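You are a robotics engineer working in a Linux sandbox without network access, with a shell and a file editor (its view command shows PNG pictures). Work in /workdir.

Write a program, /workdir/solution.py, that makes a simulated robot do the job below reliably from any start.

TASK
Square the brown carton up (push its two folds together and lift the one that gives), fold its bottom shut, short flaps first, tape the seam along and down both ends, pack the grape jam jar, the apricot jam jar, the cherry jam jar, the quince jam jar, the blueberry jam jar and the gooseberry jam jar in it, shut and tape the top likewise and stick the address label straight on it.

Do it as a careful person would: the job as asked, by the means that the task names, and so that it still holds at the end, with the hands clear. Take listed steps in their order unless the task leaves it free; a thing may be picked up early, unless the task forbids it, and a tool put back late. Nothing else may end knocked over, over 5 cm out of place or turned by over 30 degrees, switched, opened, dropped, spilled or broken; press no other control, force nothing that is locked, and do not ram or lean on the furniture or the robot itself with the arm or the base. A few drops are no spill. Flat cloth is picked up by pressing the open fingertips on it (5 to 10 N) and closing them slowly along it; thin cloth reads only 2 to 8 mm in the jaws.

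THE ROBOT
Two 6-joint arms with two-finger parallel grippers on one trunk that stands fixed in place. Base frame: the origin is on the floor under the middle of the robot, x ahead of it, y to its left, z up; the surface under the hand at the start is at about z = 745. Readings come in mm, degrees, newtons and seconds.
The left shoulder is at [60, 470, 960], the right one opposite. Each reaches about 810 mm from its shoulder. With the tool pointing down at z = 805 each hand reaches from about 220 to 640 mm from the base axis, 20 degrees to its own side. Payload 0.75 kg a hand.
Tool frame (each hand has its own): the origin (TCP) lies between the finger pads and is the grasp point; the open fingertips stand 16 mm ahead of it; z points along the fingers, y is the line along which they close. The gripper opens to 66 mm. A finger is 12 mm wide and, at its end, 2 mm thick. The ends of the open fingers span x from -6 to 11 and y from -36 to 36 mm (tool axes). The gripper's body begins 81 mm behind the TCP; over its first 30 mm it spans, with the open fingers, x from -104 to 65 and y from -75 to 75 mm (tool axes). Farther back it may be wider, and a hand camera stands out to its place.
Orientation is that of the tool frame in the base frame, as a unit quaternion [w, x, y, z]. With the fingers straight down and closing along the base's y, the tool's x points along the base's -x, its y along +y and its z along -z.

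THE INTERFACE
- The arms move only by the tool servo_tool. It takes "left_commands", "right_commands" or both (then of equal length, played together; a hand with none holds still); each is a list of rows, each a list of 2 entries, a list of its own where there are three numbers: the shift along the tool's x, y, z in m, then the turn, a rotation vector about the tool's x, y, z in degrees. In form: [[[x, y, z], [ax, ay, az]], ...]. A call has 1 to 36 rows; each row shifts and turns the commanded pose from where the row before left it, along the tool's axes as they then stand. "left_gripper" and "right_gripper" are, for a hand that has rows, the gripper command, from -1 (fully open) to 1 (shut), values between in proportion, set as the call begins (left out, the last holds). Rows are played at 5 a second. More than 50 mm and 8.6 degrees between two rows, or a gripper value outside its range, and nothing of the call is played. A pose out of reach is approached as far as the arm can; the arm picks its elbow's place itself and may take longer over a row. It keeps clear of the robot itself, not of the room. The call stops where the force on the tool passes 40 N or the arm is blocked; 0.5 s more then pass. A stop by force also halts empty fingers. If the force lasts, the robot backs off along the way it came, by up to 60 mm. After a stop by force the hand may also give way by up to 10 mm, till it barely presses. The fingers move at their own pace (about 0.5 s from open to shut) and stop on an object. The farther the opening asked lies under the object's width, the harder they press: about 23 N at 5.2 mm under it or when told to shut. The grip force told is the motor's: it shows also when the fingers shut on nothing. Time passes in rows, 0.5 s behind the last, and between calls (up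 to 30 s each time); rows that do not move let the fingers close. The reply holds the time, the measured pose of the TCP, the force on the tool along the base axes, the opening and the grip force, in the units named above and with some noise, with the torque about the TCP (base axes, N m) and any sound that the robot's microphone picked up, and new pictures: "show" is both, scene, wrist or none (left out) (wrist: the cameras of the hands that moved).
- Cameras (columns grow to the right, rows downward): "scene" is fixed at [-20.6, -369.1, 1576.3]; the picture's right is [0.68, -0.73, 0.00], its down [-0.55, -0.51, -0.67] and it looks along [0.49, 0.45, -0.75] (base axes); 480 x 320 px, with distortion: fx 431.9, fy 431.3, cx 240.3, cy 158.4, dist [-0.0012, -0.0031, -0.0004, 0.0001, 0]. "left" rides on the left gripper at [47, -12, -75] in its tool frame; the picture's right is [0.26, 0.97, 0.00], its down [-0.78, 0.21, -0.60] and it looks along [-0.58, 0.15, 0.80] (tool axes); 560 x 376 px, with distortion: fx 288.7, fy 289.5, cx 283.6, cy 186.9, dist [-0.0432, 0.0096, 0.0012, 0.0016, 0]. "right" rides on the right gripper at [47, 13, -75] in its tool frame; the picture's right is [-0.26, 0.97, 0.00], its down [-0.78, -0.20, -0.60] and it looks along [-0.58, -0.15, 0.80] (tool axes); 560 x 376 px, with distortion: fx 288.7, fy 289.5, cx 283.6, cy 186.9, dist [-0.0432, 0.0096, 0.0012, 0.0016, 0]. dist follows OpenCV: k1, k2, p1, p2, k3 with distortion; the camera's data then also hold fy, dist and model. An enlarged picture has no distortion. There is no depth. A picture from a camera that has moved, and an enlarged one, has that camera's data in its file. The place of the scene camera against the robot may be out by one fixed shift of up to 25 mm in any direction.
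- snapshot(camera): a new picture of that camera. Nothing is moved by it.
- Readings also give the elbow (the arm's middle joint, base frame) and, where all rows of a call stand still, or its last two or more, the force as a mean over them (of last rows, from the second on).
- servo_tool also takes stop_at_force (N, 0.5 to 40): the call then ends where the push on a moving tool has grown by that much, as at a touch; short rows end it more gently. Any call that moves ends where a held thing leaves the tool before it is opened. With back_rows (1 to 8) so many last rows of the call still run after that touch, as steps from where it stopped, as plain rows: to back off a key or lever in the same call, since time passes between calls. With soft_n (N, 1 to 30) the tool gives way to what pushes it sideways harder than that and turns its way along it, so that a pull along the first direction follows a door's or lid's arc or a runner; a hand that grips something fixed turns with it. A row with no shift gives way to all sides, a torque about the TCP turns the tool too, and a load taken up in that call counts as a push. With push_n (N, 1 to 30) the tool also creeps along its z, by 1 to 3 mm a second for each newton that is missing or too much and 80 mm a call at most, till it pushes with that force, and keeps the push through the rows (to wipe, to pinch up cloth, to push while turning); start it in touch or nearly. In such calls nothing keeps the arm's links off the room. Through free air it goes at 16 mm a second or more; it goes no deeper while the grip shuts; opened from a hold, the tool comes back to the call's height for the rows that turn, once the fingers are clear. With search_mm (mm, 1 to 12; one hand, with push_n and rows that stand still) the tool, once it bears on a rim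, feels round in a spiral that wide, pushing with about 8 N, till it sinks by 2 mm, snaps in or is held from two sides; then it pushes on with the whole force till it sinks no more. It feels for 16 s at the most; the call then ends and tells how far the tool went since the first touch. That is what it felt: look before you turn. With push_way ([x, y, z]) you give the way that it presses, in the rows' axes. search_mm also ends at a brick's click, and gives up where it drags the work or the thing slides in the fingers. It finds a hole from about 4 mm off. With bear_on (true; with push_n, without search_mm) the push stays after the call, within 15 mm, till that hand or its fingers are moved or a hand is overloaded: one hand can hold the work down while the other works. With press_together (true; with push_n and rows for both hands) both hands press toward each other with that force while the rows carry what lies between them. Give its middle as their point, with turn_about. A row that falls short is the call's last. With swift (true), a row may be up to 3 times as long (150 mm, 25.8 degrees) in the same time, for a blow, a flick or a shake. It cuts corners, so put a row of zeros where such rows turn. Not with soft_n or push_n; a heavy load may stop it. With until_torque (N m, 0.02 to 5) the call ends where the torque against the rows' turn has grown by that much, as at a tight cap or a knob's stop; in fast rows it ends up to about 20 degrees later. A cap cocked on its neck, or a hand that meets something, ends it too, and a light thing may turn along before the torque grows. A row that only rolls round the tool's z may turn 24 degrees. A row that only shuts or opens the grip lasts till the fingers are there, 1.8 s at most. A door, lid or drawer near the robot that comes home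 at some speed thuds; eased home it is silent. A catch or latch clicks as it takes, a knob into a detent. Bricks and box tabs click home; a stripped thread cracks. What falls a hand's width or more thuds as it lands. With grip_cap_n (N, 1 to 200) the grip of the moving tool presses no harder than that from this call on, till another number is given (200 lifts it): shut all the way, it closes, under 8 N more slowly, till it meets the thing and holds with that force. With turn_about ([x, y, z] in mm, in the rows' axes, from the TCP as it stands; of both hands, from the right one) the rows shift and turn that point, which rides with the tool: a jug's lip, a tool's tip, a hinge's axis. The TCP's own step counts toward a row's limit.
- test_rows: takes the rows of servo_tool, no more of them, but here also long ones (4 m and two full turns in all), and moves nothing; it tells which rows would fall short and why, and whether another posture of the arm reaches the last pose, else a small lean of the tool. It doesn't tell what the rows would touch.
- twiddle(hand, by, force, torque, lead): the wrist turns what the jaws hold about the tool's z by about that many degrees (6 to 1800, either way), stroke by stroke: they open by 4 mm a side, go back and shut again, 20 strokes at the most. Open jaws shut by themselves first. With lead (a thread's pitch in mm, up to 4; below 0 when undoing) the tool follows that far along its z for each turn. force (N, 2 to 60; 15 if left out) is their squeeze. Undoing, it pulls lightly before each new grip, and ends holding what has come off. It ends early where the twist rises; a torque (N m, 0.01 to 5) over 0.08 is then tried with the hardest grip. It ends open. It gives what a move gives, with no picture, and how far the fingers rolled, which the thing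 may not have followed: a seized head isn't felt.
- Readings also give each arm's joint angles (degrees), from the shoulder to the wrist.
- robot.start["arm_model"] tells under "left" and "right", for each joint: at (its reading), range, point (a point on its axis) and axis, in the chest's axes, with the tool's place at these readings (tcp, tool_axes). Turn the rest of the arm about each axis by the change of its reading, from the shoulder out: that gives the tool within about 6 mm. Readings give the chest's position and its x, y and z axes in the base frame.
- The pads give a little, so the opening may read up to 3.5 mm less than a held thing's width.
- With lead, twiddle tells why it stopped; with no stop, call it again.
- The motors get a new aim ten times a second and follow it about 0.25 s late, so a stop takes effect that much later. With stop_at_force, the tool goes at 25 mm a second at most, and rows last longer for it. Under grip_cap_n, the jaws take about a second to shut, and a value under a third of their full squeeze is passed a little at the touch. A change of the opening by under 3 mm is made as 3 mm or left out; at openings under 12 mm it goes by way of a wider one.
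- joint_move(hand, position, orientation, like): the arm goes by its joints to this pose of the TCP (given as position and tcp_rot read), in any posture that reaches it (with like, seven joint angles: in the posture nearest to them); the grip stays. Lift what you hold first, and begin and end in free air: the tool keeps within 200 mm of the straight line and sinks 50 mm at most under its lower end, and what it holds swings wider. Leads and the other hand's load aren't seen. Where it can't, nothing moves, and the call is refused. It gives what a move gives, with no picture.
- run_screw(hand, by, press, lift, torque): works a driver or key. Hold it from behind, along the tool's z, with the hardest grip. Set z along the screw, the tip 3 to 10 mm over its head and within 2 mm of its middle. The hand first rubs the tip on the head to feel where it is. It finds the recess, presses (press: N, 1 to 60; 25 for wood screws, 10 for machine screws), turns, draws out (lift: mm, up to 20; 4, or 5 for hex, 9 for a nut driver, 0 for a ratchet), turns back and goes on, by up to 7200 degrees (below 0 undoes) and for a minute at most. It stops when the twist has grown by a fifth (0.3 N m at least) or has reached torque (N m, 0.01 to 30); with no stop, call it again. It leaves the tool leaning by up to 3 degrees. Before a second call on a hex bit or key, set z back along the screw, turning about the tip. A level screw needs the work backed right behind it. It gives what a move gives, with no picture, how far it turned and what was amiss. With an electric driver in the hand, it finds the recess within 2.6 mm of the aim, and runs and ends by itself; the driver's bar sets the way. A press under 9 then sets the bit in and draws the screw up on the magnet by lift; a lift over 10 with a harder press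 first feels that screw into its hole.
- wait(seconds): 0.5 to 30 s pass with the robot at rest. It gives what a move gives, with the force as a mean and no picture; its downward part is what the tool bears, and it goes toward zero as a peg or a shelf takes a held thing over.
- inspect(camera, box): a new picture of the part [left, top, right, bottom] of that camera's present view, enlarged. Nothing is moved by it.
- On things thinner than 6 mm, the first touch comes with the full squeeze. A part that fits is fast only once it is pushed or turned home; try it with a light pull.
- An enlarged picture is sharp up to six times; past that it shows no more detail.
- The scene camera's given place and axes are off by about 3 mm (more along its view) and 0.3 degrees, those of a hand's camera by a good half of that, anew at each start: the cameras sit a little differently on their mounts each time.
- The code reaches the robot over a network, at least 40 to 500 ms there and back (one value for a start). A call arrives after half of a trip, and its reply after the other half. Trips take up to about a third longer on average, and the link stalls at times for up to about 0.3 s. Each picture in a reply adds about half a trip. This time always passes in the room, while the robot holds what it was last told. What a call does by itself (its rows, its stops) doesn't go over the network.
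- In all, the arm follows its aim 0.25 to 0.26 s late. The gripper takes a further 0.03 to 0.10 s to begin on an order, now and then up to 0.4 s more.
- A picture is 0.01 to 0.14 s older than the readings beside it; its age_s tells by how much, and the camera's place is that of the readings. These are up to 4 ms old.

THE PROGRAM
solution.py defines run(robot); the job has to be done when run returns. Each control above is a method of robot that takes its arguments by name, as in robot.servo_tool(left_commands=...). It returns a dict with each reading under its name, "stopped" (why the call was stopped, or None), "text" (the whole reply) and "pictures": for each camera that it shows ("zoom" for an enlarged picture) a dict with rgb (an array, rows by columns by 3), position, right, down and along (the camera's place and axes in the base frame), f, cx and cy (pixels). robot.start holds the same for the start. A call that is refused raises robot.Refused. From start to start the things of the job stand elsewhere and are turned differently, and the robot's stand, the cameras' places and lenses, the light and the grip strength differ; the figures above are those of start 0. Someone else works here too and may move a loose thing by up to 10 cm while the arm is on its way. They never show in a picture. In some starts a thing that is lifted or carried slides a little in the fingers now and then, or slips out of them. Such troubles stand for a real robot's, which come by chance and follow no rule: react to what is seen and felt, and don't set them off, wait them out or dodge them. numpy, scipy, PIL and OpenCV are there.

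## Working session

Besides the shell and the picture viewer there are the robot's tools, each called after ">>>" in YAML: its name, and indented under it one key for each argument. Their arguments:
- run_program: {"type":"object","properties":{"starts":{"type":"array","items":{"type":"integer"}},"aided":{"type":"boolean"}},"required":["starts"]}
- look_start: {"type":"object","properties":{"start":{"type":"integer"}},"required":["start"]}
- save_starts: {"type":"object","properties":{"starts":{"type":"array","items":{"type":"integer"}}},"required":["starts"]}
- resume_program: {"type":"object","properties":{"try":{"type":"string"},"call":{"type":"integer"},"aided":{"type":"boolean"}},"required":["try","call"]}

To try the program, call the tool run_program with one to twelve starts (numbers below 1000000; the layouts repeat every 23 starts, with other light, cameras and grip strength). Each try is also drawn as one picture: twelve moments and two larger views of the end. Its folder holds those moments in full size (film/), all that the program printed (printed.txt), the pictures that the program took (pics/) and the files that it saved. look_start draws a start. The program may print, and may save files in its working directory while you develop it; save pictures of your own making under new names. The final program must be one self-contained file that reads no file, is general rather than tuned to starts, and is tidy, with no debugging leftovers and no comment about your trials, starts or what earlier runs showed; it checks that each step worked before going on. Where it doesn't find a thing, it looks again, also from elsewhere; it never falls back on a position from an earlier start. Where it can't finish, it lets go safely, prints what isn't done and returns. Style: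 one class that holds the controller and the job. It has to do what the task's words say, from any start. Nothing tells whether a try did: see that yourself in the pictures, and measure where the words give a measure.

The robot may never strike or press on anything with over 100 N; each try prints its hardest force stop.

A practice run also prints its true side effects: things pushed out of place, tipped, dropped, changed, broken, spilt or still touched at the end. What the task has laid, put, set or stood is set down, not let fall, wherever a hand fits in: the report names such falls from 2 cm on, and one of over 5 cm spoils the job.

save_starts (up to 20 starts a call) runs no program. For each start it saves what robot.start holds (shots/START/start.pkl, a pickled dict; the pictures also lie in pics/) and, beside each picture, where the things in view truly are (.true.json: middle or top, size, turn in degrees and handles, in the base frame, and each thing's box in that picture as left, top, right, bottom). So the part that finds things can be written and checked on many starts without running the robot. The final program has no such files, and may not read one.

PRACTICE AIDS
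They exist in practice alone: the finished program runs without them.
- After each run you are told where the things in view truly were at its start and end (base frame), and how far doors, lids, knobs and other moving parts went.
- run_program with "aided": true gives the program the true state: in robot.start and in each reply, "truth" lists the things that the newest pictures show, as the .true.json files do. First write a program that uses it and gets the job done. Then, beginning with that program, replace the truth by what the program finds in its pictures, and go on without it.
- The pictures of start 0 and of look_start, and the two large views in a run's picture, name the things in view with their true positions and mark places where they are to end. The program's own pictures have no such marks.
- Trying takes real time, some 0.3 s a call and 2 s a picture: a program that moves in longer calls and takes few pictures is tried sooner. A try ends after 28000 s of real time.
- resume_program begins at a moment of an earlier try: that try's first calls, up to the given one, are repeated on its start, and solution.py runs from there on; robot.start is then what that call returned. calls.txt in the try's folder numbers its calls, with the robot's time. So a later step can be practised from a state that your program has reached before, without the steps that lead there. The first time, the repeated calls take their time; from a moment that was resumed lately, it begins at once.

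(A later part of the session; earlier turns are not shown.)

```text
truly, at the start (base frame, mm): brown carton middle [381.0, -63.0, 747.0], turned -10.0 degrees; grape jam jar middle [535.0, 251.0, 783.0], turned 97.0 degrees; brown carton inside top [374.0, -104.0, 818.0], turned -10.0 degrees; apricot jam jar middle [536.0, 341.0, 783.0], turned 75.0 degrees; cherry jam jar middle [447.0, 252.0, 783.0], turned 109.0 degrees; quince jam jar middle [448.0, 342.0, 783.0], turned 84.0 degrees; blueberry jam jar middle [359.0, 253.0, 783.0], turned 89.0 degrees; gooseberry jam jar middle [360.0, 343.0, 783.0], turned 101.0 degrees; address label middle [477.0, -307.0, 820.0], turned -92.0 degrees; brown carton left wall middle [351.0, -58.0, 753.0], turned to 2.0 degrees (shut 90.0, open 0.0); brown carton left top flap middle [364.0, 21.0, 753.0], turned to 0.0 degrees (shut 90.0, open 0.0); brown carton left bottom flap middle [338.0, -137.0, 753.0], turned to 0.0 degrees (shut 90.0, open 0.0); brown carton front top flap middle [394.0, 20.0, 747.0], turned to 0.0 degrees (shut 90.0, open 0.0); brown carton front bottom flap middle [367.0, -145.0, 747.0], turned to 0.0 degrees (shut 90.0, open 0.0); brown carton back wall middle [519.0, -86.0, 756.0], turned to 178.0 degrees (shut 90.0, open 0.0); brown carton back top flap middle [532.0, -3.0, 756.0], turned to 0.0 degrees (shut 90.0, open 0.0)
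truly, at the end (base frame, mm): brown carton middle [377.0, 67.0, 795.0], turned -36.0 degrees; address label middle [309.0, -6.0, 845.0], turned -128.0 degrees; brown carton left top flap middle [279.0, 48.0, 839.0], turned to 89.9 degrees (shut 90.0, open 0.0); brown carton front top flap middle [355.0, 38.0, 843.0], turned to 90.2 degrees (shut 90.0, open 0.0); brown carton back top flap middle [310.0, -18.0, 843.0], turned to 90.2 degrees (shut 90.0, open 0.0); brown carton left wall middle [250.0, 70.0, 795.0], turned to 91.5 degrees (shut 90.0, open 0.0); brown carton right top flap middle [386.0, -29.0, 839.0], turned to 89.9 degrees (shut 90.0, open 0.0); label feeder middle [503.0, -308.0, 782.0], turned -92.0 degrees; jam jar board middle [448.0, 297.0, 750.0], turned 89.0 degrees; brown carton back wall middle [288.0, -47.0, 795.0], turned to 88.5 degrees (shut 90.0, open 0.0); red tape gun middle [430.0, -463.0, 774.0], turned 10.0 degrees; brown carton right wall middle [415.0, -51.0, 795.0], turned to 91.5 degrees (shut 90.0, open 0.0)
truly, parts that move: brown carton left wall turns from 90 (shut) to 0 (open) degrees: 2 at the start, 2 to 135 on the way, 91.5 at the end; brown carton left top flap turns from 90 (shut) to 0 (open) degrees: 0 at the start, -44.1 to 90 on the way, 89.9 at the end; brown carton left bottom flap turns from 90 (shut) to 0 (open) degrees: 0 at the start, 0 to 97.4 on the way, 89.7 at the end; brown carton front top flap turns from 90 (shut) to 0 (open) degrees: 0 at the start, -23.2 to 90.3 on the way, 90.2 at the end; brown carton front bottom flap turns from 90 (shut) to 0 (open) degrees: 0 at the start, -3.1 to 90.3 on the way, 90 at the end; brown carton back wall turns from 90 (shut) to 0 (open) degrees: 178 at the start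, 45 to 178 on the way, 88.5 at the end; brown carton back top flap turns from 90 (shut) to 0 (open) degrees: 0 at the start, 0 to 90.3 on the way, 90.2 at the end; brown carton right top flap turns from 90 (shut) to 0 (open) degrees: -0 at the start, -53.2 to 94.6 on the way, 89.9 at the end
The parcel is done.

start 321: the program ran to its end; ended at 1399 s after 705 calls; force stops 0; side effects: none; picture: runs/154_start321/film.png
truly, at the start (base frame, mm): brown carton middle [378.0, -95.0, 747.0], turned 1.0 degrees; grape jam jar middle [504.0, 345.0, 783.0], turned 170.0 degrees; brown carton inside top [379.0, -137.0, 818.0], turned 1.0 degrees; apricot jam jar middle [418.0, 372.0, 783.0], turned 148.0 degrees; cherry jam jar middle [477.0, 261.0, 783.0], turned -178.0 degrees; quince jam jar middle [391.0, 289.0, 783.0], turned 157.0 degrees; blueberry jam jar middle [449.0, 177.0, 783.0], turned 162.0 degrees; gooseberry jam jar middle [364.0, 205.0, 783.0], turned 174.0 degrees; address label middle [525.0, -324.0, 820.0], turned -77.0 degrees; jam jar board middle [434.0, 275.0, 750.0], turned 162.0 degrees; brown carton left top flap middle [347.0, -16.0, 753.0], turned to 0.0 degrees (shut 90.0, open 0.0); brown carton left wall middle [348.0, -96.0, 753.0], turned to 2.0 degrees (shut 90.0, open 0.0); brown carton front top flap middle [377.0, -11.0, 747.0], turned to 0.0 degrees (shut 90.0, open 0.0); brown carton left bottom flap middle [350.0, -176.0, 753.0], turned to 0.0 degrees (shut 90.0, open 0.0); brown carton front bottom flap middle [380.0, -179.0, 747.0], turned to 0.0 degrees (shut 90.0, open 0.0); brown carton back top flap middle [516.0, -8.0, 756.0], turned to 0.0 degrees (shut 90.0, open 0.0)
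truly, at the end (base frame, mm): brown carton middle [383.0, 66.0, 795.0], turned -36.0 degrees; address label middle [320.0, -7.0, 845.0], turned -126.0 degrees; brown carton left top flap middle [285.0, 47.0, 839.0], turned to 89.9 degrees (shut 90.0, open 0.0); brown carton front top flap middle [362.0, 37.0, 843.0], turned to 90.2 degrees (shut 90.0, open 0.0); brown carton back top flap middle [316.0, -19.0, 843.0], turned to 90.2 degrees (shut 90.0, open 0.0); brown carton left wall middle [257.0, 69.0, 795.0], turned to 91.5 degrees (shut 90.0, open 0.0); brown carton right top flap middle [393.0, -30.0, 839.0], turned to 89.9 degrees (shut 90.0, open 0.0); jam jar board middle [434.0, 275.0, 750.0], turned 162.0 degrees; brown carton back wall middle [295.0, -48.0, 795.0], turned to 88.5 degrees (shut 90.0, open 0.0); brown carton right wall middle [421.0, -52.0, 795.0], turned to 91.5 degrees (shut 90.0, open 0.0); label feeder middle [551.0, -318.0, 782.0], turned -77.0 degrees
truly, parts that move: brown carton left top flap turns from 90 (shut) to 0 (open) degrees: 0 at the start, -43.5 to 90 on the way, 89.9 at the end; brown carton left wall turns from 90 (shut) to 0 (open) degrees: 2 at the start, 2 to 135 on the way, 91.5 at the end; brown carton front top flap turns from 90 (shut) to 0 (open) degrees: 0 at the start, -23.3 to 90.3 on the way, 90.2 at the end; brown carton left bottom flap turns from 90 (shut) to 0 (open) degrees: 0 at the start, -1.4 to 98 on the way, 89.7 at the end; brown carton front bottom flap turns from 90 (shut) to 0 (open) degrees: 0 at the start, -6.6 to 90.3 on the way, 90 at the end; brown carton back top flap turns from 90 (shut) to 0 (open) degrees: 0 at the start, -0.4 to 90.3 on the way, 90.2 at the end; brown carton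 back wall turns from 90 (shut) to 0 (open) degrees: 178 at the start, 45 to 178 on the way, 88.5 at the end; brown carton right top flap turns from 90 (shut) to 0 (open) degrees: -0 at the start, -53 to 92.6 on the way, 89.9 at the end
The parcel is done.

start 305: the program ran to its end; ended at 1915 s after 931 calls; force stops 0; side effects: none; picture: runs/154_start305/film.png
truly, at the start (base frame, mm): brown carton middle [362.0, 123.0, 747.0], turned -70.0 degrees; grape jam jar middle [487.0, 352.0, 783.0], turned 67.0 degrees; brown carton inside top [323.0, 109.0, 818.0], turned -70.0 degrees; apricot jam jar middle [533.0, 429.0, 783.0], turned 45.0 degrees; cherry jam jar middle [411.0, 397.0, 783.0], turned 79.0 degrees; quince jam jar middle [457.0, 474.0, 783.0], turned 54.0 degrees; blueberry jam jar middle [336.0, 442.0, 783.0], turned 59.0 degrees; gooseberry jam jar middle [382.0, 519.0, 783.0], turned 71.0 degrees; address label middle [466.0, -175.0, 820.0], turned -91.0 degrees; brown carton front bottom flap middle [283.0, 95.0, 747.0], turned to 0.0 degrees (shut 90.0, open 0.0); brown carton left bottom flap middle [277.0, 125.0, 753.0], turned to 0.0 degrees (shut 90.0, open 0.0); brown carton back bottom flap middle [330.0, -37.0, 756.0], turned to 0.0 degrees (shut 90.0, open 0.0); brown carton left wall middle [352.0, 152.0, 753.0], turned to 2.0 degrees (shut 90.0, open 0.0); brown carton back wall middle [409.0, -9.0, 756.0], turned to 178.0 degrees (shut 90.0, open 0.0); brown carton left top flap middle [427.0, 178.0, 753.0], turned to 0.0 degrees (shut 90.0, open 0.0); brown carton front top flap middle [441.0, 151.0, 747.0], turned to 0.0 degrees (shut 90.0, open 0.0)
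truly, at the end (base frame, mm): brown carton middle [371.0, 81.0, 795.0], turned -35.0 degrees; address label middle [305.0, 4.0, 845.0], turned -124.0 degrees; brown carton left top flap middle [274.0, 60.0, 839.0], turned to 89.7 degrees (shut 90.0, open 0.0); red tape gun middle [399.0, -312.0, 774.0], turned 3.0 degrees; brown carton front top flap middle [351.0, 52.0, 843.0], turned to 90.0 degrees (shut 90.0, open 0.0); brown carton left wall middle [245.0, 81.0, 795.0], turned to 91.3 degrees (shut 90.0, open 0.0); brown carton back top flap middle [307.0, -6.0, 843.0], turned to 90.0 degrees (shut 90.0, open 0.0); brown carton right top flap middle [384.0, -14.0, 839.0], turned to 89.7 degrees (shut 90.0, open 0.0); label feeder middle [492.0, -175.0, 782.0], turned -91.0 degrees; brown carton back wall middle [287.0, -35.0, 795.0], turned to 88.7 degrees (shut 90.0, open 0.0); jam jar board middle [434.0, 436.0, 750.0], turned 59.0 degrees; brown carton right wall middle [413.0, -35.0, 795.0], turned to 91.3 degrees (shut 90.0, open 0.0)
truly, parts that move: brown carton front bottom flap turns from 90 (shut) to 0 (open) degrees: 0 at the start, -3.7 to 90.3 on the way, 90 at the end; brown carton left bottom flap turns from 90 (shut) to 0 (open) degrees: 0 at the start, -1.2 to 90 on the way, 89.7 at the end; brown carton back bottom flap turns from 90 (shut) to 0 (open) degrees: 0 at the start, -11.9 to 90.3 on the way, 90 at the end; brown carton left wall turns from 90 (shut) to 0 (open) degrees: 2 at the start, 2 to 135 on the way, 91.3 at the end; brown carton back wall turns from 90 (shut) to 0 (open) degrees: 178 at the start, 45 to 178 on the way, 88.7 at the end; brown carton left top flap turns from 90 (shut) to 0 (open) degrees: 0 at the start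, -44 to 90 on the way, 89.7 at the end; brown carton front top flap turns from 90 (shut) to 0 (open) degrees: 0 at the start, -23.5 to 90.3 on the way, 90 at the end; brown carton back top flap turns from 90 (shut) to 0 (open) degrees: 0 at the start, 0 to 90.3 on the way, 90 at the end
Trouble: not to be seen: apricot
Trouble: not to be seen: apricot
Trouble: not to be seen: apricot
Trouble: not to be seen: apricot
Trouble: the tape gun has slid in the jaws
The parcel is done.
```

```bash
cd /workdir && mkdir -p bak/154 && cp p*.py final.py dev2.py bak/154/ && cat ends.py && python3 ends.py 154 && ls runs/154_start305 runs/154_start305/pics | head -80
```

```text
import cv2,sys,glob
from mont import mont
ims=[]
for d in sorted(glob.glob(f'runs/{sys.argv[1]}_*')):
    if len(sys.argv)>2 and d.split('start')[1] not in sys.argv[2:]: continue
    im=cv2.imread(d+'/film.png'); im=im[im.shape[0]-360:]; im=cv2.resize(im,None,fx=.62,fy=.62,interpolation=cv2.INTER_AREA); cv2.putText(im,d[5:],(3,40),0,0.55,(255,255,0),2); ims.append(im)
mont(ims,2,1,'v/m.png')
runs/154_start305:
calls.txt
film
film.png
pics
printed.txt
solution.py

runs/154_start305/pics:
000_left.json
000_left.png
000_right.json
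000_right.png
000_scene.json
000_scene.png
005_left.json
005_left.png
007_left.json
007_left.png
010_left.json
010_left.png
012_left.json
012_left.png
014_left.json
014_left.png
017_left.json
017_left.png
021_left.json
021_left.png
025_left.json
025_left.png
029_left.json
029_left.png
032_right.json
032_right.png
035_right.json
035_right.png
037_right.json
037_right.png
039_right.json
039_right.png
042_right.json
042_right.png
045_right.json
045_right.png
048_right.json
048_right.png
052_right.json
052_right.png
056_right.json
056_right.png
068_left.json
068_left.png
071_left.json
071_left.png
073_left.json
073_left.png
075_left.json
075_left.png
078_left.json
078_left.png
080_left.json
080_left.png
084_left.json
084_left.png
088_left.json
088_left.png
092_left.json
092_left.png
095_right.json
095_right.png
098_right.json
098_right.png
100_right.json
100_right.png
102_right.json
102_right.png
105_right.json
105_right.png
107_right.json
```

View /workdir/v/m.png

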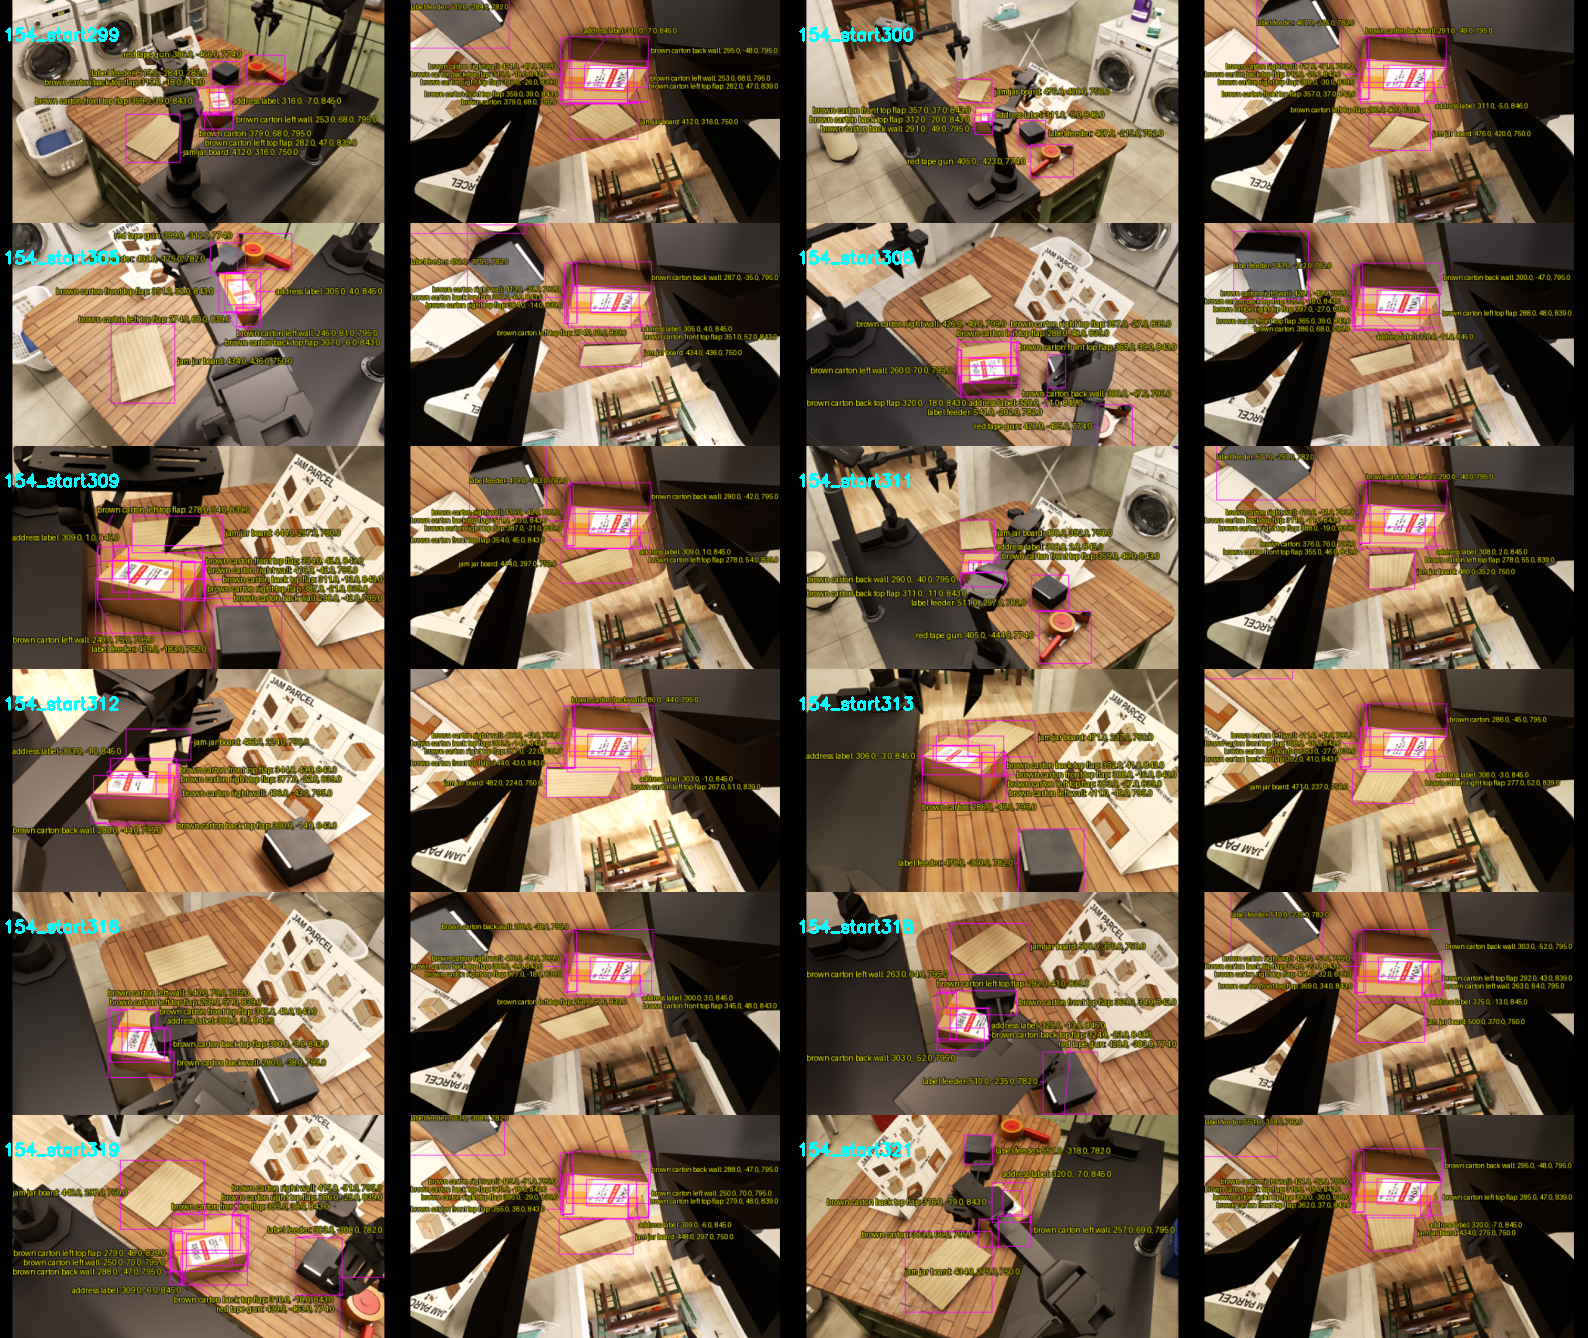

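```bash
cd /workdir && cat p4_vis.py
```

```text
    # ------------------------------------------------------------------ cameras

    def view(self, hand):
        """A new picture of a hand's camera, with the camera put where it truly is."""
        picture = self.call("snapshot", camera=hand)["pictures"][hand]
        axes = Rotation.from_matrix(np.c_[picture["right"], picture["down"], picture["along"]]).as_matrix()
        p, R = self.read_pose(hand)
        view = {key: picture[key] for key in ("rgb", "f", "fy", "cx", "cy", "dist")}
        view.update(hand=hand, q=self.read_joints(hand), in_tool=((picture["position"] - p) @ R, R.T @ axes),
                    tool=self.measured(hand), arm=self.other_arm(hand), tint=self.tint[hand],
                    clear=clear_of_fingers(picture["rgb"]))
        view["C"], view["R"] = camera_pose(view, self.errors[hand])
        return view

    def survey(self):
        """Pictures of the whole table from both hands, in varied postures."""
        stations = [(350, 420, 1070, 0, 15, 0), (420, 560, 1080, 75, 8, 0), (340, 240, 1060, 25, 15, 0),
                    (330, 190, 1050, 95, 0, 0), (250, 310, 960, 110, 30, -40), (430, 140, 920, 0, -20, -30),
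                    (290, 20, 1030, -10, 40, 50), (400, 40, 980, -80, 40, 50), (280, 290, 1040, -30, 40, 30)]
        views = []
        for hand in HANDS:
            self.park(hand)
        for hand, s in SIDE.items():
            for x, y, z, yaw, pitch, roll in stations:
                self.go(hand, (vec(x, -s * y, z), down(s * yaw, pitch, s * roll)))
                views.append(self.view(hand))
            self.park(hand)
        return views

    def calibrate(self, views, pairs, rays, blocks=()):
        """Find the errors of both arms and their cameras that make all views agree.

        The marks that the pairs of rays go to lie on the table or on top of the blocks.
        """
        spread = np.tile([2, 0.4, 0.4, 3, 3, 3, 1.8, 1.8, 1.8, 0.18, 0.18, 0.18, 0.2, 0.2], 2)

        def on_table(x):
            errors = dict(zip(HANDS, x.reshape(2, -1)))
            C, R = (np.array(a)[pairs] for a in zip(*[camera_pose(view, errors[view["hand"]]) for view in views]))
            ways = np.einsum("nkij,nkj->nki", R, rays)
            ways /= -ways[..., 2:]
            return C + ways * (C[..., 2:] - TABLE), ways

        def misfit(x):
            gap, parallax = (a[:, 0, :2] - a[:, 1, :2] for a in on_table(x))
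            return (gap - heights[:, None] * parallax).ravel()

        x, heights = np.concatenate([self.errors[hand] for hand in HANDS]), np.zeros(len(pairs))
        places, ways = on_table(x)
        for height in np.arange(0, 78, 0.5) if blocks else ():
            heights[gaps((places - height * ways).mean(1), blocks) <= 0.25] = height
        for scale in (4, 2, 1.5, 1, 1, 1, 1) if blocks else (30, 15, 8, 5, 4, 3, 3):
            r = misfit(x)
            J = np.array([misfit(x + d) - r for d in np.eye(len(x)) * 1e-3]).T / 1e-3
            weighted = J.T * (0.1 / (scale**2 + (r * r).reshape(-1, 2).sum(1).repeat(2)))
            x = x - np.linalg.solve(weighted @ J + np.diag(spread**-2), weighted @ r + x / spread**2)
        self.note("calibrated", len(pairs), np.median(abs(misfit(x))).round(2), x.reshape(2, -1).round(2).tolist())
        if blocks and np.median(abs(misfit(x))) > 1.2:
            raise RuntimeError("the pictures don't agree")
        for hand, errors in zip(HANDS, x.reshape(2, -1)):
            self.q[hand] = self.q[hand] + (errors - self.errors[hand])[:6]
            self.errors[hand], self.arm[hand] = errors, arm_at(hand, errors[12:])
        for view in views:
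            view["C"], view["R"] = camera_pose(view, self.errors[view["hand"]])

    def look(self, hand, target, yaw, rises=(60, 70, 50), distances=(340, 300, 400)):
        """A view of the target from about this direction, as near to it as suits the arm."""
        poses = [looking(hand, target, yaw + turn, rise, distance) for turn in (0, 20, -20, 40, -40, 70, -70)
                 for distance in distances for rise in rises]
        options = [(pose,) for pose in poses if off_shoulder(hand, pose) > 150]
        self.go(hand, self.plan(hand, lambda pose: pose, options, [()], self.around(hand))())
        if self.last[hand + "_gripper_width"] < 60:
            self.grip(hand, 66)
        return self.view(hand)

    def put(self, name, place):
        self.places[name], self.things[name] = place, bulk(name, place)

    def sight(self, name, views, guess, span, turns=(0,), spread=(10, 10, 6), lead=None, least=0.33):
        """Search the views for a thing round the guess, and tell whether it was found."""
        taken = [place for other, place in self.places.items() if other != name and {name, other} <= set(JARS)]
        place, support = locate(views, *LOOKS[name], guess, spread, span, turns, lead=lead, taken=taken)
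        self.note_sight(name, place, support)
        if borne_out(support) > least:
            self.put(name, place)
        return borne_out(support) > least

    def sight_all(self, views):
        """Search the survey for all things, each in its part of the table; lids least like the card come first."""
        self.places, missing = {}, []
        for name in sorted(JARS, key=lambda name: -abs(HUES[name][0] - HUES["apricot"][0])):
            guess = np.mean([*self.places.values()] or [vec(440, 330, LID_LEVEL)], 0)
            if not self.sight(name, views, guess, 290 - 25 * len(self.places), spread=(10, 10, 0)):
                missing.append(name)
        missing += [name for name, x, y, span, turns in (("tape gun", 330, -450, 200, range(-40, 41, 8)),
                                                         ("label", 480, -260, 200, range(-60, 61, 10)))
                    if not self.sight(name, [view for view in views if view["hand"] == "right"], vec(x, y, 0), span, turns)]
        if missing:
            raise RuntimeError("not to be seen: " + ", ".join(missing))
        jars = np.array([self.places[name][:2] for name in JARS])
        guess = vec(*np.median(jars, 0), yaw_of(np.linalg.svd(jars - jars.mean(0))[2][0]))
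        if not self.sight("board", views, guess, 40, range(-30, 31, 10)):
            self.put("board", guess)
        if not self.sight("leaflet", views[::2], vec(630, 0, 0), 120, range(-24, 25, 6), (20, 20, 8)):
            self.put("leaflet", vec(590, 0, 0))
        flat, _ = locate(views[2::3] + views[6::9], "card", plates, carton(400, 0, 0, 90, 2), FLAT_SPREAD, 170,
                         range(-90, 90, 8))
        self.box = max((flat, changed(flat, yaw=wrap(flat[2] + 180))), key=partial(slots_in, views))

    def find_things(self):
        """Survey the table, calibrate the arms on its grain, and find everything on it."""
        views = self.survey()
        marks = common_marks(views)
        self.calibrate(views, *marks)
        for hand in HANDS:
            self.tint[hand][:] = table_tint([view for view in views if view["hand"] == hand])
        self.sight_all(views)
        self.calibrate(views, *marks, self.fixed("tape gun", "leaflet", "unseen")[1:] + plates(self.box))
        self.sight_all(views)
        self.things.pop("unseen", None)
        self.find_carton()

    def find(self, hand, name, yaw, aside=(0, 0, 0), least=0.33, **options):
        """Look at a thing, and from elsewhere too, until it is seen twice at one place."""
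        views = []
        for turn, span, turned in ((0, 110, 32), (50, 110, 32), (-50, 160, 64), (0, 220, 96), (50, 220, 96)):
            before, turns = self.places[name], (0,) if name in JARS else range(-turned, turned + 1, 8)
            views.append(self.look(hand, vec(*before[:2], TABLE + 60) + aside, yaw + turn, **options))
            seen = self.sight(name, views[-2:], before, span, turns, lead=1, least=least)
            if seen and abs(self.places[name] - before).max() < 7:
                return
        raise RuntimeError(f"the {name} isn't to be seen")

    def find_jar(self, name):
        """Look from several sides at a jar that may have fallen, until its state is found twice alike."""
        state, views = vec(*self.places[name][:2], 0, TABLE, 0), []
        taken = [self.places[other] for other in JARS if other != name]
        for turn, distance in ((0, 400), (60, 300), (-60, 300), (100, 280), (-100, 280), (0, 260)):
            target = vec(*state[:2], TABLE + 30)
            yaw = yaw_of(target - self.arm["left"][1]) + turn
            views.append(self.look("left", target, yaw, (48, 58, 68), (distance, distance + 50)))
            before, (state, sureness) = state, locate_jar(views[-4:], name, state, 100 + 25 * len(views), taken)
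            self.note_jar(name, views, state, sureness)
            if sureness < 0.36:
                state = before
            elif len(views) > 2 and np.linalg.norm(jar_middle(state) - jar_middle(before)) < 7 and state[4] == before[4]:
                self.put(name, jar_middle(state) + JAR_HEIGHT / 2 * EZ)
                return state
        raise RuntimeError(f"the {name} jam jar isn't to be seen")

    def find_carton(self, *guesses, hands=HANDS, thorough=False):
        """Look at the carton, which should be near one of these states; if it isn't, look from more sides and search."""
        guesses = guesses or [self.box]
        self.box = guesses[0]
        for hand in hands:
            self.park(hand)
        views, others = [self.view(hand) for hand in hands], self.fixed("leaflet")[1:]
        found = fit_carton(views, guesses, others)
        if (thorough or borne_out(found[1]) < 0.55 or abs(found[0] - self.box)[:2].max() > 45
                or min(abs(found[0] - guess)[5:9].max() for guess in guesses) > 30):
            self.box = changed(found[0], upper=guesses[0][5:9])
            for hand in hands:
                views.append(self.look(hand, carton_pose(self.box)[0], 45 * SIDE[hand], (55, 45), (450, 400)))
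                self.park(hand)
            found = fit_carton(views, [self.box, found[0], *guesses], others)
        if borne_out(found[1]) < 0.52:
            found = likeliest([found, fit_carton(views, postures(found[0]), others, 170, range(-180, 180, 10))], 15)
        self.note_box(views, guesses, *found)
        if borne_out(found[1]) < 0.38:
            self.box = guesses[0]
            raise RuntimeError("the carton isn't to be seen")
        self.box = plainest(found[0])
        if self.box[4] < 15:
            ways = [changed(self.box, yaw=wrap(self.box[2] + turn)) for turn in (0, 180)]
            self.box = max(ways, key=lambda way: slots_in(views, way) + 0.1 * cos(way[2] - guesses[0][2]))

    def check_place(self, name, before, place, support, least=0.37, within=7):
        """Have a thing looked for that doesn't seem to be at its place, unless it has just been found there again."""
        doubted = self.doubts.pop(name, before + 99)
        if abs(place - before)[:3].max() < within and (support - least).sum() > -0.5:
            return place
        if abs(doubted - before)[:3].max() < 5:
            return before
        self.doubts[name] = before
        raise RuntimeError(f"the {name} isn't where it was")

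    def confirm(self, *hands, within=7):
        """Just before a touch: the carton's state, if it is still where it was seen."""
        views, flat = [self.view(hand) for hand in hands or HANDS], self.box[4] <= 15
        spread = FLAT_SPREAD if flat else carton_spread(self.box)
        found = locate(views, "card", plates, self.box, spread, 110, (0, -12, 12), self.fixed("leaflet")[1:], 8)
        self.note_box(views, [self.box], *found)
        return self.check_place("carton", self.box, *found, 0.25, 13 if flat else within)

    def confirm_thing(self, hand, name):
        """Likewise for another thing."""
        found = fit([self.view(hand)], *LOOKS[name], self.places[name], (5, 5, 0.5) if name in JARS else (2, 2, 2))
        self.note_sight(name, *found)
        return self.check_place(name, self.places[name], *found)
```

```bash
cd /workdir && head -c 1500 runs/154_start305/calls.txt; echo; cat runs/154_start305/pics/005_left.json | head -c 900; echo; cat t57.py; python3 t57.py 154_start305 4 30 3 0.9; cat dev2.py | head -150
```

```text
1 1.6 s joint_move
2 4.2 s joint_move
3 6.0 s joint_move
4 6.2 s snapshot
5 8.6 s joint_move
6 8.8 s snapshot
7 11.2 s joint_move
8 11.6 s snapshot
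9 13.5 s joint_move
10 13.7 s snapshot
11 16.0 s joint_move
12 16.4 s snapshot
13 19.1 s joint_move
14 19.3 s snapshot
15 22.3 s joint_move
16 23.5 s joint_move
17 23.8 s snapshot
18 26.5 s joint_move
19 29.1 s joint_move
20 29.4 s snapshot
21 31.9 s joint_move
22 34.3 s joint_move
23 34.6 s snapshot
24 36.9 s joint_move
25 38.7 s joint_move
26 39.0 s snapshot
27 41.3 s joint_move
28 41.6 s snapshot
29 44.0 s joint_move
30 44.2 s snapshot
31 46.2 s joint_move
32 46.5 s snapshot
33 48.8 s joint_move
34 49.0 s snapshot
35 51.7 s joint_move
36 52.0 s snapshot
37 55.0 s joint_move
38 56.1 s joint_move
39 56.5 s snapshot
40 59.3 s joint_move
41 61.9 s joint_move
42 62.1 s snapshot
43 64.7 s joint_move
44 67.1 s joint_move
45 67.4 s snapshot
46 69.7 s joint_move
47 80.4 s servo_tool
48 83.2 s servo_tool
49 84.9 s servo_tool
50 87.8 s servo_tool
51 89.1 s joint_move
52 90.5 s joint_move
53 92.2 s joint_move
54 92.5 s snapshot
55 94.8 s joint_move
56 95.1 s snapshot
57 97.5 s joint_move
58 97.8 s snapshot
59 99.7 s joint_move
60 99.9 s snapshot
61 102.2 s joint_move
62 102.5 s snapshot
63 105.2 s joint_move
64 105.5 s snapshot
65 108.4 s joint_move
66 109.6 s joint_move
67 109.9 s snapshot
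68 112.6 s joint_move
69 115.2 s joint_move
70 115.5 s snapshot
71 118.0 s joint_move
72 120.3 s joint_move
73 120.6 s snapshot
74 123.0 s joint_move
7
{"position": [319.9, 407.5, 1156.7], "right": [-0.2384, 0.9693, 0.0614], "down": [0.9049, 0.1987, 0.3764], "along": [0.3526, 0.1453, -0.9244], "f": 288.7, "cx": 283.6, "cy": 186.9, "fy": 289.5, "dist": [-0.0432, 0.0096, 0.0012, 0.0016, 0], "model": "radial", "age_s": 0.044}
from chk import *; from mont import mont
import sys
D=load(sys.argv[1]); lo,hi=int(sys.argv[2]),int(sys.argv[3])
ims=[]
for d in D:
    if lo<=d['n']<=hi:
        for v in d['views']:
            im=v['rgb'][::-1,::-1,::-1].copy(); cv2.putText(im,f"{d['kind']} {v['n']} {v['hand']}",(3,16),0,0.55,(255,255,0),2); ims.append(im)
mont(ims,int(sys.argv[4]) if len(sys.argv)>4 else 2,float(sys.argv[5]) if len(sys.argv)>5 else 0.8,'v/m.png')


from scipy.optimize import least_squares
import resource, pickle, traceback, copy, time, os, sys
np.set_printoptions(precision=1, suppress=True, linewidth=250)
WALLS = ('front', 'right', 'back', 'left')
def short(t): return t['name'].replace('brown carton ', '').replace(' jam jar', '')
def true_tube(T):
    """middle, axes (u, n, w) and skew from truth parts"""
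    def res(x):
        K = rot(x[3:6]); u, n, w = K.T; s = u*cos(x[6]) + n*sin(x[6]); A = x[:3] - 100*u - 70*s
        P = [A, A+200*u, A+200*u+140*s, A+140*s, A]; o = []
        for k, name in enumerate(WALLS):
            d = unit(P[k+1]-P[k]); m = np.cross(w, d); c = (P[k]+P[k+1])/2 - 1.75*m
            t = T.get('brown carton' if k == 0 else name+' wall')
            if t: o += list(c - t['centre'])
            if t and k: o += list(30*(w - t['axis'])) + [2*((180-x[6] if k == 2 else x[6]) - t['now'])]
            for e, sg in (('bottom', 1), ('top', -1)):
                t = T.get(f'{name} {e} flap')
                if t:
                    pv = c + sg*HINGE[k % 2]*w
                    o += list(pv - t['pivot']) + list(.5*(pv + 35.5*(sg*w*cos(t['now']) + m*sin(t['now'])) - t['centre'])) + list(30*(-sg*d - t['axis']))
        return np.array(o)
    if len(res(np.zeros(7))) < 15: return None
    for v in ([90,0,0], [0,0,0], [180,0,0], [-90,0,0], [0,0,120], [0,170,0], [60,60,60]):
        s = least_squares(res, np.r_[350, 0, 800, v, 60], max_nfev=60)
        if np.sqrt(np.mean(s.fun**2)) < 1.5: return s.x[:3], rot(s.x[3:6]), s.x[6]
def true_state(T, guess):
    fit = true_tube(T)
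    if fit is None: return None
    M, K, th = fit; G = rot(EZ, guess[2]) @ rot(EX, guess[3]); out = []
    for S, order, flip in (((1,1,1), (0,1,2,3), 0), ((-1,-1,1), (2,3,0,1), 0), ((1,-1,-1), (2,1,0,3), 1), ((-1,1,-1), (0,3,2,1), 1)):
        A = K*S; yaw = yaw_of(A[:, 0]); roll = np.degrees(np.arctan2(A[2, 1], A[2, 2]))
        fl = [T.get(f'{WALLS[k]} {e} flap', {}).get('now', guess[5+4*i+j]) for i, e in enumerate(('top', 'bottom') if flip else ('bottom', 'top')) for j, k in enumerate(order)]
        out.append((np.trace(G.T @ A), vec(*M[:2], guess[2]+wrap(yaw-guess[2]), roll, 180-th if flip else th, *fl), M[2], np.degrees(np.arcsin(A[2, 0]))))
    return max(out, key=lambda o: o[0])[1:]
def fmt(s): return ' '.join(f'{x:.0f}' for x in s[:2]) + ' y%.1f r%.0f k%.1f [' % tuple(s[2:5]) + ' '.join(f'{x:.0f}' for x in s[5:9]) + '|' + ' '.join(f'{x:.0f}' for x in s[9:]) + ']'
class Dev(Packer):
    SKIP = ('robot', 'last', 'f', 'LOG', 'ST', 'n', 'DATA', 'fresh', 't0', 'last_view', 'troubles', 'stage', 'surveyed', 'way_back')
    def __init__(s, robot):
        s.f = open('log.txt', 'w'); s.LOG = []; s.ST = {}; s.n = 0; s.T = {}; s.fresh = {}; s.DATA = []; s.stage = ''; s.quiet = 0; s.troubles = 0; s.t0 = time.time()
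        s.dry = getattr(robot, 'dry', False) is True
        super().__init__(robot); s.absorb(robot.start)
        if 'RESUME' in globals() and not s.dry:
            s.n, S = pickle.load(open('/workdir/runs/'+RESUME[0]+'/st.pkl', 'rb'))[RESUME[1]]; s.__dict__.update(S)
            if 'AT' in globals():
                s.n = AT[0]; s.box = carton(*AT[1])
                for h in HANDS: s.resync(h)
                s.find_carton()
    def absorb(s, r):
        if r.get('truth') is not None and r.get('pictures'):
            s.fresh = {short(t): t for t in r['truth']}
            for n, t in s.fresh.items():
                if n in s.T and (n in JARS or n in ('red tape gun', 'label feeder', 'jam jar board', 'jam parcel leaflet')) and not s.way_back and t['centre'][2] < 790 and s.T[n]['centre'][2] < 790 and np.linalg.norm(vec(*t['centre'])-s.T[n]['centre']) > 8: s.note('MOVED', n, s.T[n]['centre'], t['centre'], s.T[n].get('yaw'), t.get('yaw'), 'call', s.n)
            s.T.update(s.fresh)
    def mark(s, name):
        s.ST[name] = (s.n, copy.deepcopy({k: v for k, v in s.__dict__.items() if k not in s.SKIP and not callable(v)}))
        pickle.dump(s.ST, open('st.pkl', 'wb')); s.note('MARK', name, 'call', s.n, 't%.0f' % s.last['t'], 'cpu%.0f' % time.process_time(), 'mb%d' % (resource.getrusage(0).ru_maxrss/1024))
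    def note(s, *a):
        if str(a[0]) != 'choose' or not s.quiet: print(*a, file=s.f, flush=True)
    def opening(s, *a):
        s.quiet += 1; r = super().opening(*a); s.quiet -= 1; return r
    def choose(s, *a, **k):
        s.quiet += 1; r = super().choose(*a, **k); s.quiet -= 1; return r
    def plan(s, hand, *a, **k):
        maker, value = s.choose(hand, *a, **k)
        if value < 8: s.note('  PLAN', hand, sys._getframe(1).f_code.co_name, round(value), [x for x in maker.args if np.isscalar(x)])
        if value < -8: raise RuntimeError(f"the {hand} hand has no room")
        return maker
    def call(s, tool, **a):
        r = super().call(tool, **a); s.n += 1; s.absorb(r)
        if tool in ('servo_tool', 'joint_move') and not s.dry:
            hands = [h for h in HANDS if h+'_commands' in a or a.get('hand') == h]
            o = f"{s.n} {sys._getframe(1).f_code.co_name[0]}{s.where()}"
            for h in hands: o += f" |{h[0]} {s.measured(h)[0].round()} e{s.lag(h).round(1)} F{np.array(r[h+'_ft_force']).round()} w{r[h+'_gripper_width']:.0f} g{r[h+'_grasp_force']:.0f}"
            if r.get('stopped'): o += ' STOP ' + r['stopped'][:130]
            if 'out of reach' in r['text']: o += ' TEXT ' + r['text'][r['text'].find('out of reach')-20:][:260].replace('\n', ' ')
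            if r.get('heard'): o += ' HEARD ' + str(r['heard'])
            s.note('.' + ' '.join(o.replace('. ', ' ').replace('.]', ']').replace('-0 ', '0 ').replace('-0]', '0]').split()).replace('[ ', '['))
        return r
    def where(s):
        f = sys._getframe(2)
        while f.f_code.co_name in ('play', 'move', 'swing', 'go', 'shift', 'grip', 'move_both', 'go_both', 'call', 'roll'): f = f.f_back
        return f' {f.f_code.co_name}:{f.f_lineno}'
    def view(s, hand):
        if s.dry: return {'hand': hand}
        v = super().view(hand); v['truth'] = s.fresh; v['n'] = s.n; v['arms'] = {h: (s.arm[h], s.read_joints(h)+s.errors[h][:6], s.last[h+'_gripper_width']) for h in HANDS}
        s.last_view = v; return v
    def scene(s):
        s.call('snapshot', camera='scene'); return s.fresh
    def keep(s, kind, views, **k):
        s.DATA.append(dict(kind=kind, stage=s.stage, n=s.n, views=[{**{k: x for k, x in v.items() if k not in ('colour', 'likeness')}, 'rgb': cv2.imencode('.png', v['rgb'])[1], 'clear': None} for v in views], things=copy.deepcopy(s.things), **k))
    def truth_of(s, views):
        T = {}
        for v in views: T.update(v['truth'])
        return T
    def aided(s): return s.robot.start.get('truth') is not None or bool(s.T)
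    def note_box(s, views, guesses, x, support):
        true = None; by = sys._getframe(1).f_code.co_name
        if s.aided(): true = true_state({**s.scene(), **s.truth_of(views)}, x); true = true and true[0]
        s.keep('carton', views, guesses=list(guesses), true=true, by=by, found=x)
        e = '' if true is None else ' err ' + ' '.join('%.0f' % v for v in (x-true)[:9])
        bad = true is not None and (abs(x-true)[:5].max() > 6 or abs(x-true)[5:9].max() > 12) or borne_out(support) < 0.55
        s.note('  BOX' if by == 'find_carton' else '  CONF' if bad else '.conf', fmt(x), '%.2f/%d' % (borne_out(support), len(support)) + (e if bad or by == 'find_carton' else ''))
    def note_views(s, kind, views): s.keep(kind, views, box=s.box)
    def note_sight(s, name, x, support):
        t = s.T.get({'tape gun': 'red tape gun', 'label': 'address label'}.get(name, name)); e = ''
        if t and name not in ('board', 'leaflet'):
            true = vec(*t['handles'][0][:2], t['yaw']) if name == 'tape gun' else vec(*t['centre'][:2], t['yaw']+90 if name == 'label' else t['centre'][2]+28.5)
            e = 'err ' + ' '.join('%.0f' % v for v in x-true)
        by = sys._getframe(2).f_code.co_name; quiet = by in ('sight_all', '<listcomp>') or (borne_out(support) > .5 and (not e or abs(x-true).max() < 7))
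        if by not in ('sight_all', '<listcomp>'): s.keep('sight', [s.last_view], name=name, found=x, true=t, by=by)
        s.note('.see' if quiet else '  SEE', by, name, ' '.join('%.0f' % v for v in x), '%.2f/%d' % (borne_out(support), len(support)), e)
    def note_jar(s, name, views, x, support):
        t = s.fresh.get(name) if s.aided() else None
        s.keep('jar', views[-1:], name=name, found=x, true=t, k=len(views), places=dict(s.places))
        s.note('  JAR', name, len(views), jar_middle(x).round(), 'yaw %.0f tilt %.0f' % (x[2], x[4]), '%.2f' % support, *(('err', (jar_middle(x)-t['centre']).round(), 'true tilt', t['tilt'], t['yaw']) if t else ()))
    def note_seat(s, seat, support):
        s.keep('seat', [s.last_view], found=seat); g = s.aided() and s.scene().get('red tape gun'); e = ''
        if g:
            p, R = s.measured('right'); H = (vec(*g['handles'][0])-p) @ R; d = down(0, -34) @ ((vec(*g['centre'])-p) @ R - H)
            pitch = 34 + np.degrees(np.arctan2(-d[2], d[0])); e = 'true %s %.1f' % ((-down(0, -pitch) @ H).round(), pitch)
        s.note('  seat', seat, '%.2f' % borne_out(support), e)
    def note_trouble(s, e):
        s.note('TROUBLE', '/'.join(f'{x.name}:{x.lineno}' for x in traceback.extract_tb(e.__traceback__)[1:][-4:]), str(e)[:150], 'call', s.n); s.note_state()
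        s.troubles += 1
        if s.troubles >= globals().get('MAXTROUBLE', 8): raise KeyError('enough')
    def note_state(s):
        if not s.aided() or s.box is None: return
        t = true_state(s.scene(), s.box); s.note('.state' if sys._getframe(1).f_code.co_name != 'note_trouble' else '  state', 'none' if t is None else fmt(t[0]) + ' z%.0f p%.0f' % (t[1]-TABLE, t[2]))
    def survey(s):
        views = super().survey(); s.surveyed = views; return views
    def find_things(s):
        try: super().find_things()
        finally: s.keep('survey', s.__dict__.pop('surveyed', []), errors=copy.deepcopy(s.errors), true=dict(s.T))
    def note_roller(s, top, u):
        g = s.aided() and s.scene().get('red tape gun')
        if not g: return
        grasp = seat_of(s.seat)
        H, C = vec(*g['handles'][0]), vec(*g['centre']); p, R = s.measured('right'); Z = R @ grasp[1].T @ EZ; d = unit(C-H); Z = unit(Z-d*(d@Z))
        X = rot(Z, -10.4) @ d; P = C + 141.5*X - 51*np.cross(Z, X); A = np.c_[u, np.cross(EZ, u), EZ]; P0 = p + R @ grasp[1].T @ (ROLLER - grasp[0])
        t = true_state(s.fresh, s.box); T = top if t is None else vec(*t[0][:2], t[1]+50.25)
        s.note('.   roller', ((P-T) @ A).round(), 'vs model', ((P-P0) @ A).round(), 'box', ((T-top) @ A).round())
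    def note_jars(s):
        if not s.aided(): return
        s.view('left'); M, u, w = s.upright()
        s.note('.jars', *[f"{n[:3]}{((vec(*t['centre'])-vec(*M[:2], TABLE)) @ np.c_[u, w, EZ]).round().astype(int).tolist()}t{t['tilt']}" for n, t in s.fresh.items() if n in JARS and np.linalg.norm(t['centre']-M) < 110])
    def note_label(s, place, support):
        M, u, w = s.upright(); s.keep('label', [s.last_view], box=s.box, found=place)
        o = ('  label', ((vec(*place[:2], 0)-M) @ np.c_[u, w]).round(), round(place[2]-s.box[2]), '%.2f' % borne_out(support))Traceback (most recent call last):
  File "/workdir/t57.py", line 3, in <module>
    D=load(sys.argv[1]); lo,hi=int(sys.argv[2]),int(sys.argv[3])
  File "/workdir/chk.py", line 3, in load
    D=pickle.load(open(f'runs/{run}/data.pkl','rb'))
                  ~~~~^^^^^^^^^^^^^^^^^^^^^^^^^^^^^
FileNotFoundError: [Errno 2] No such file or directory: 'runs/154_start305/data.pkl'
```

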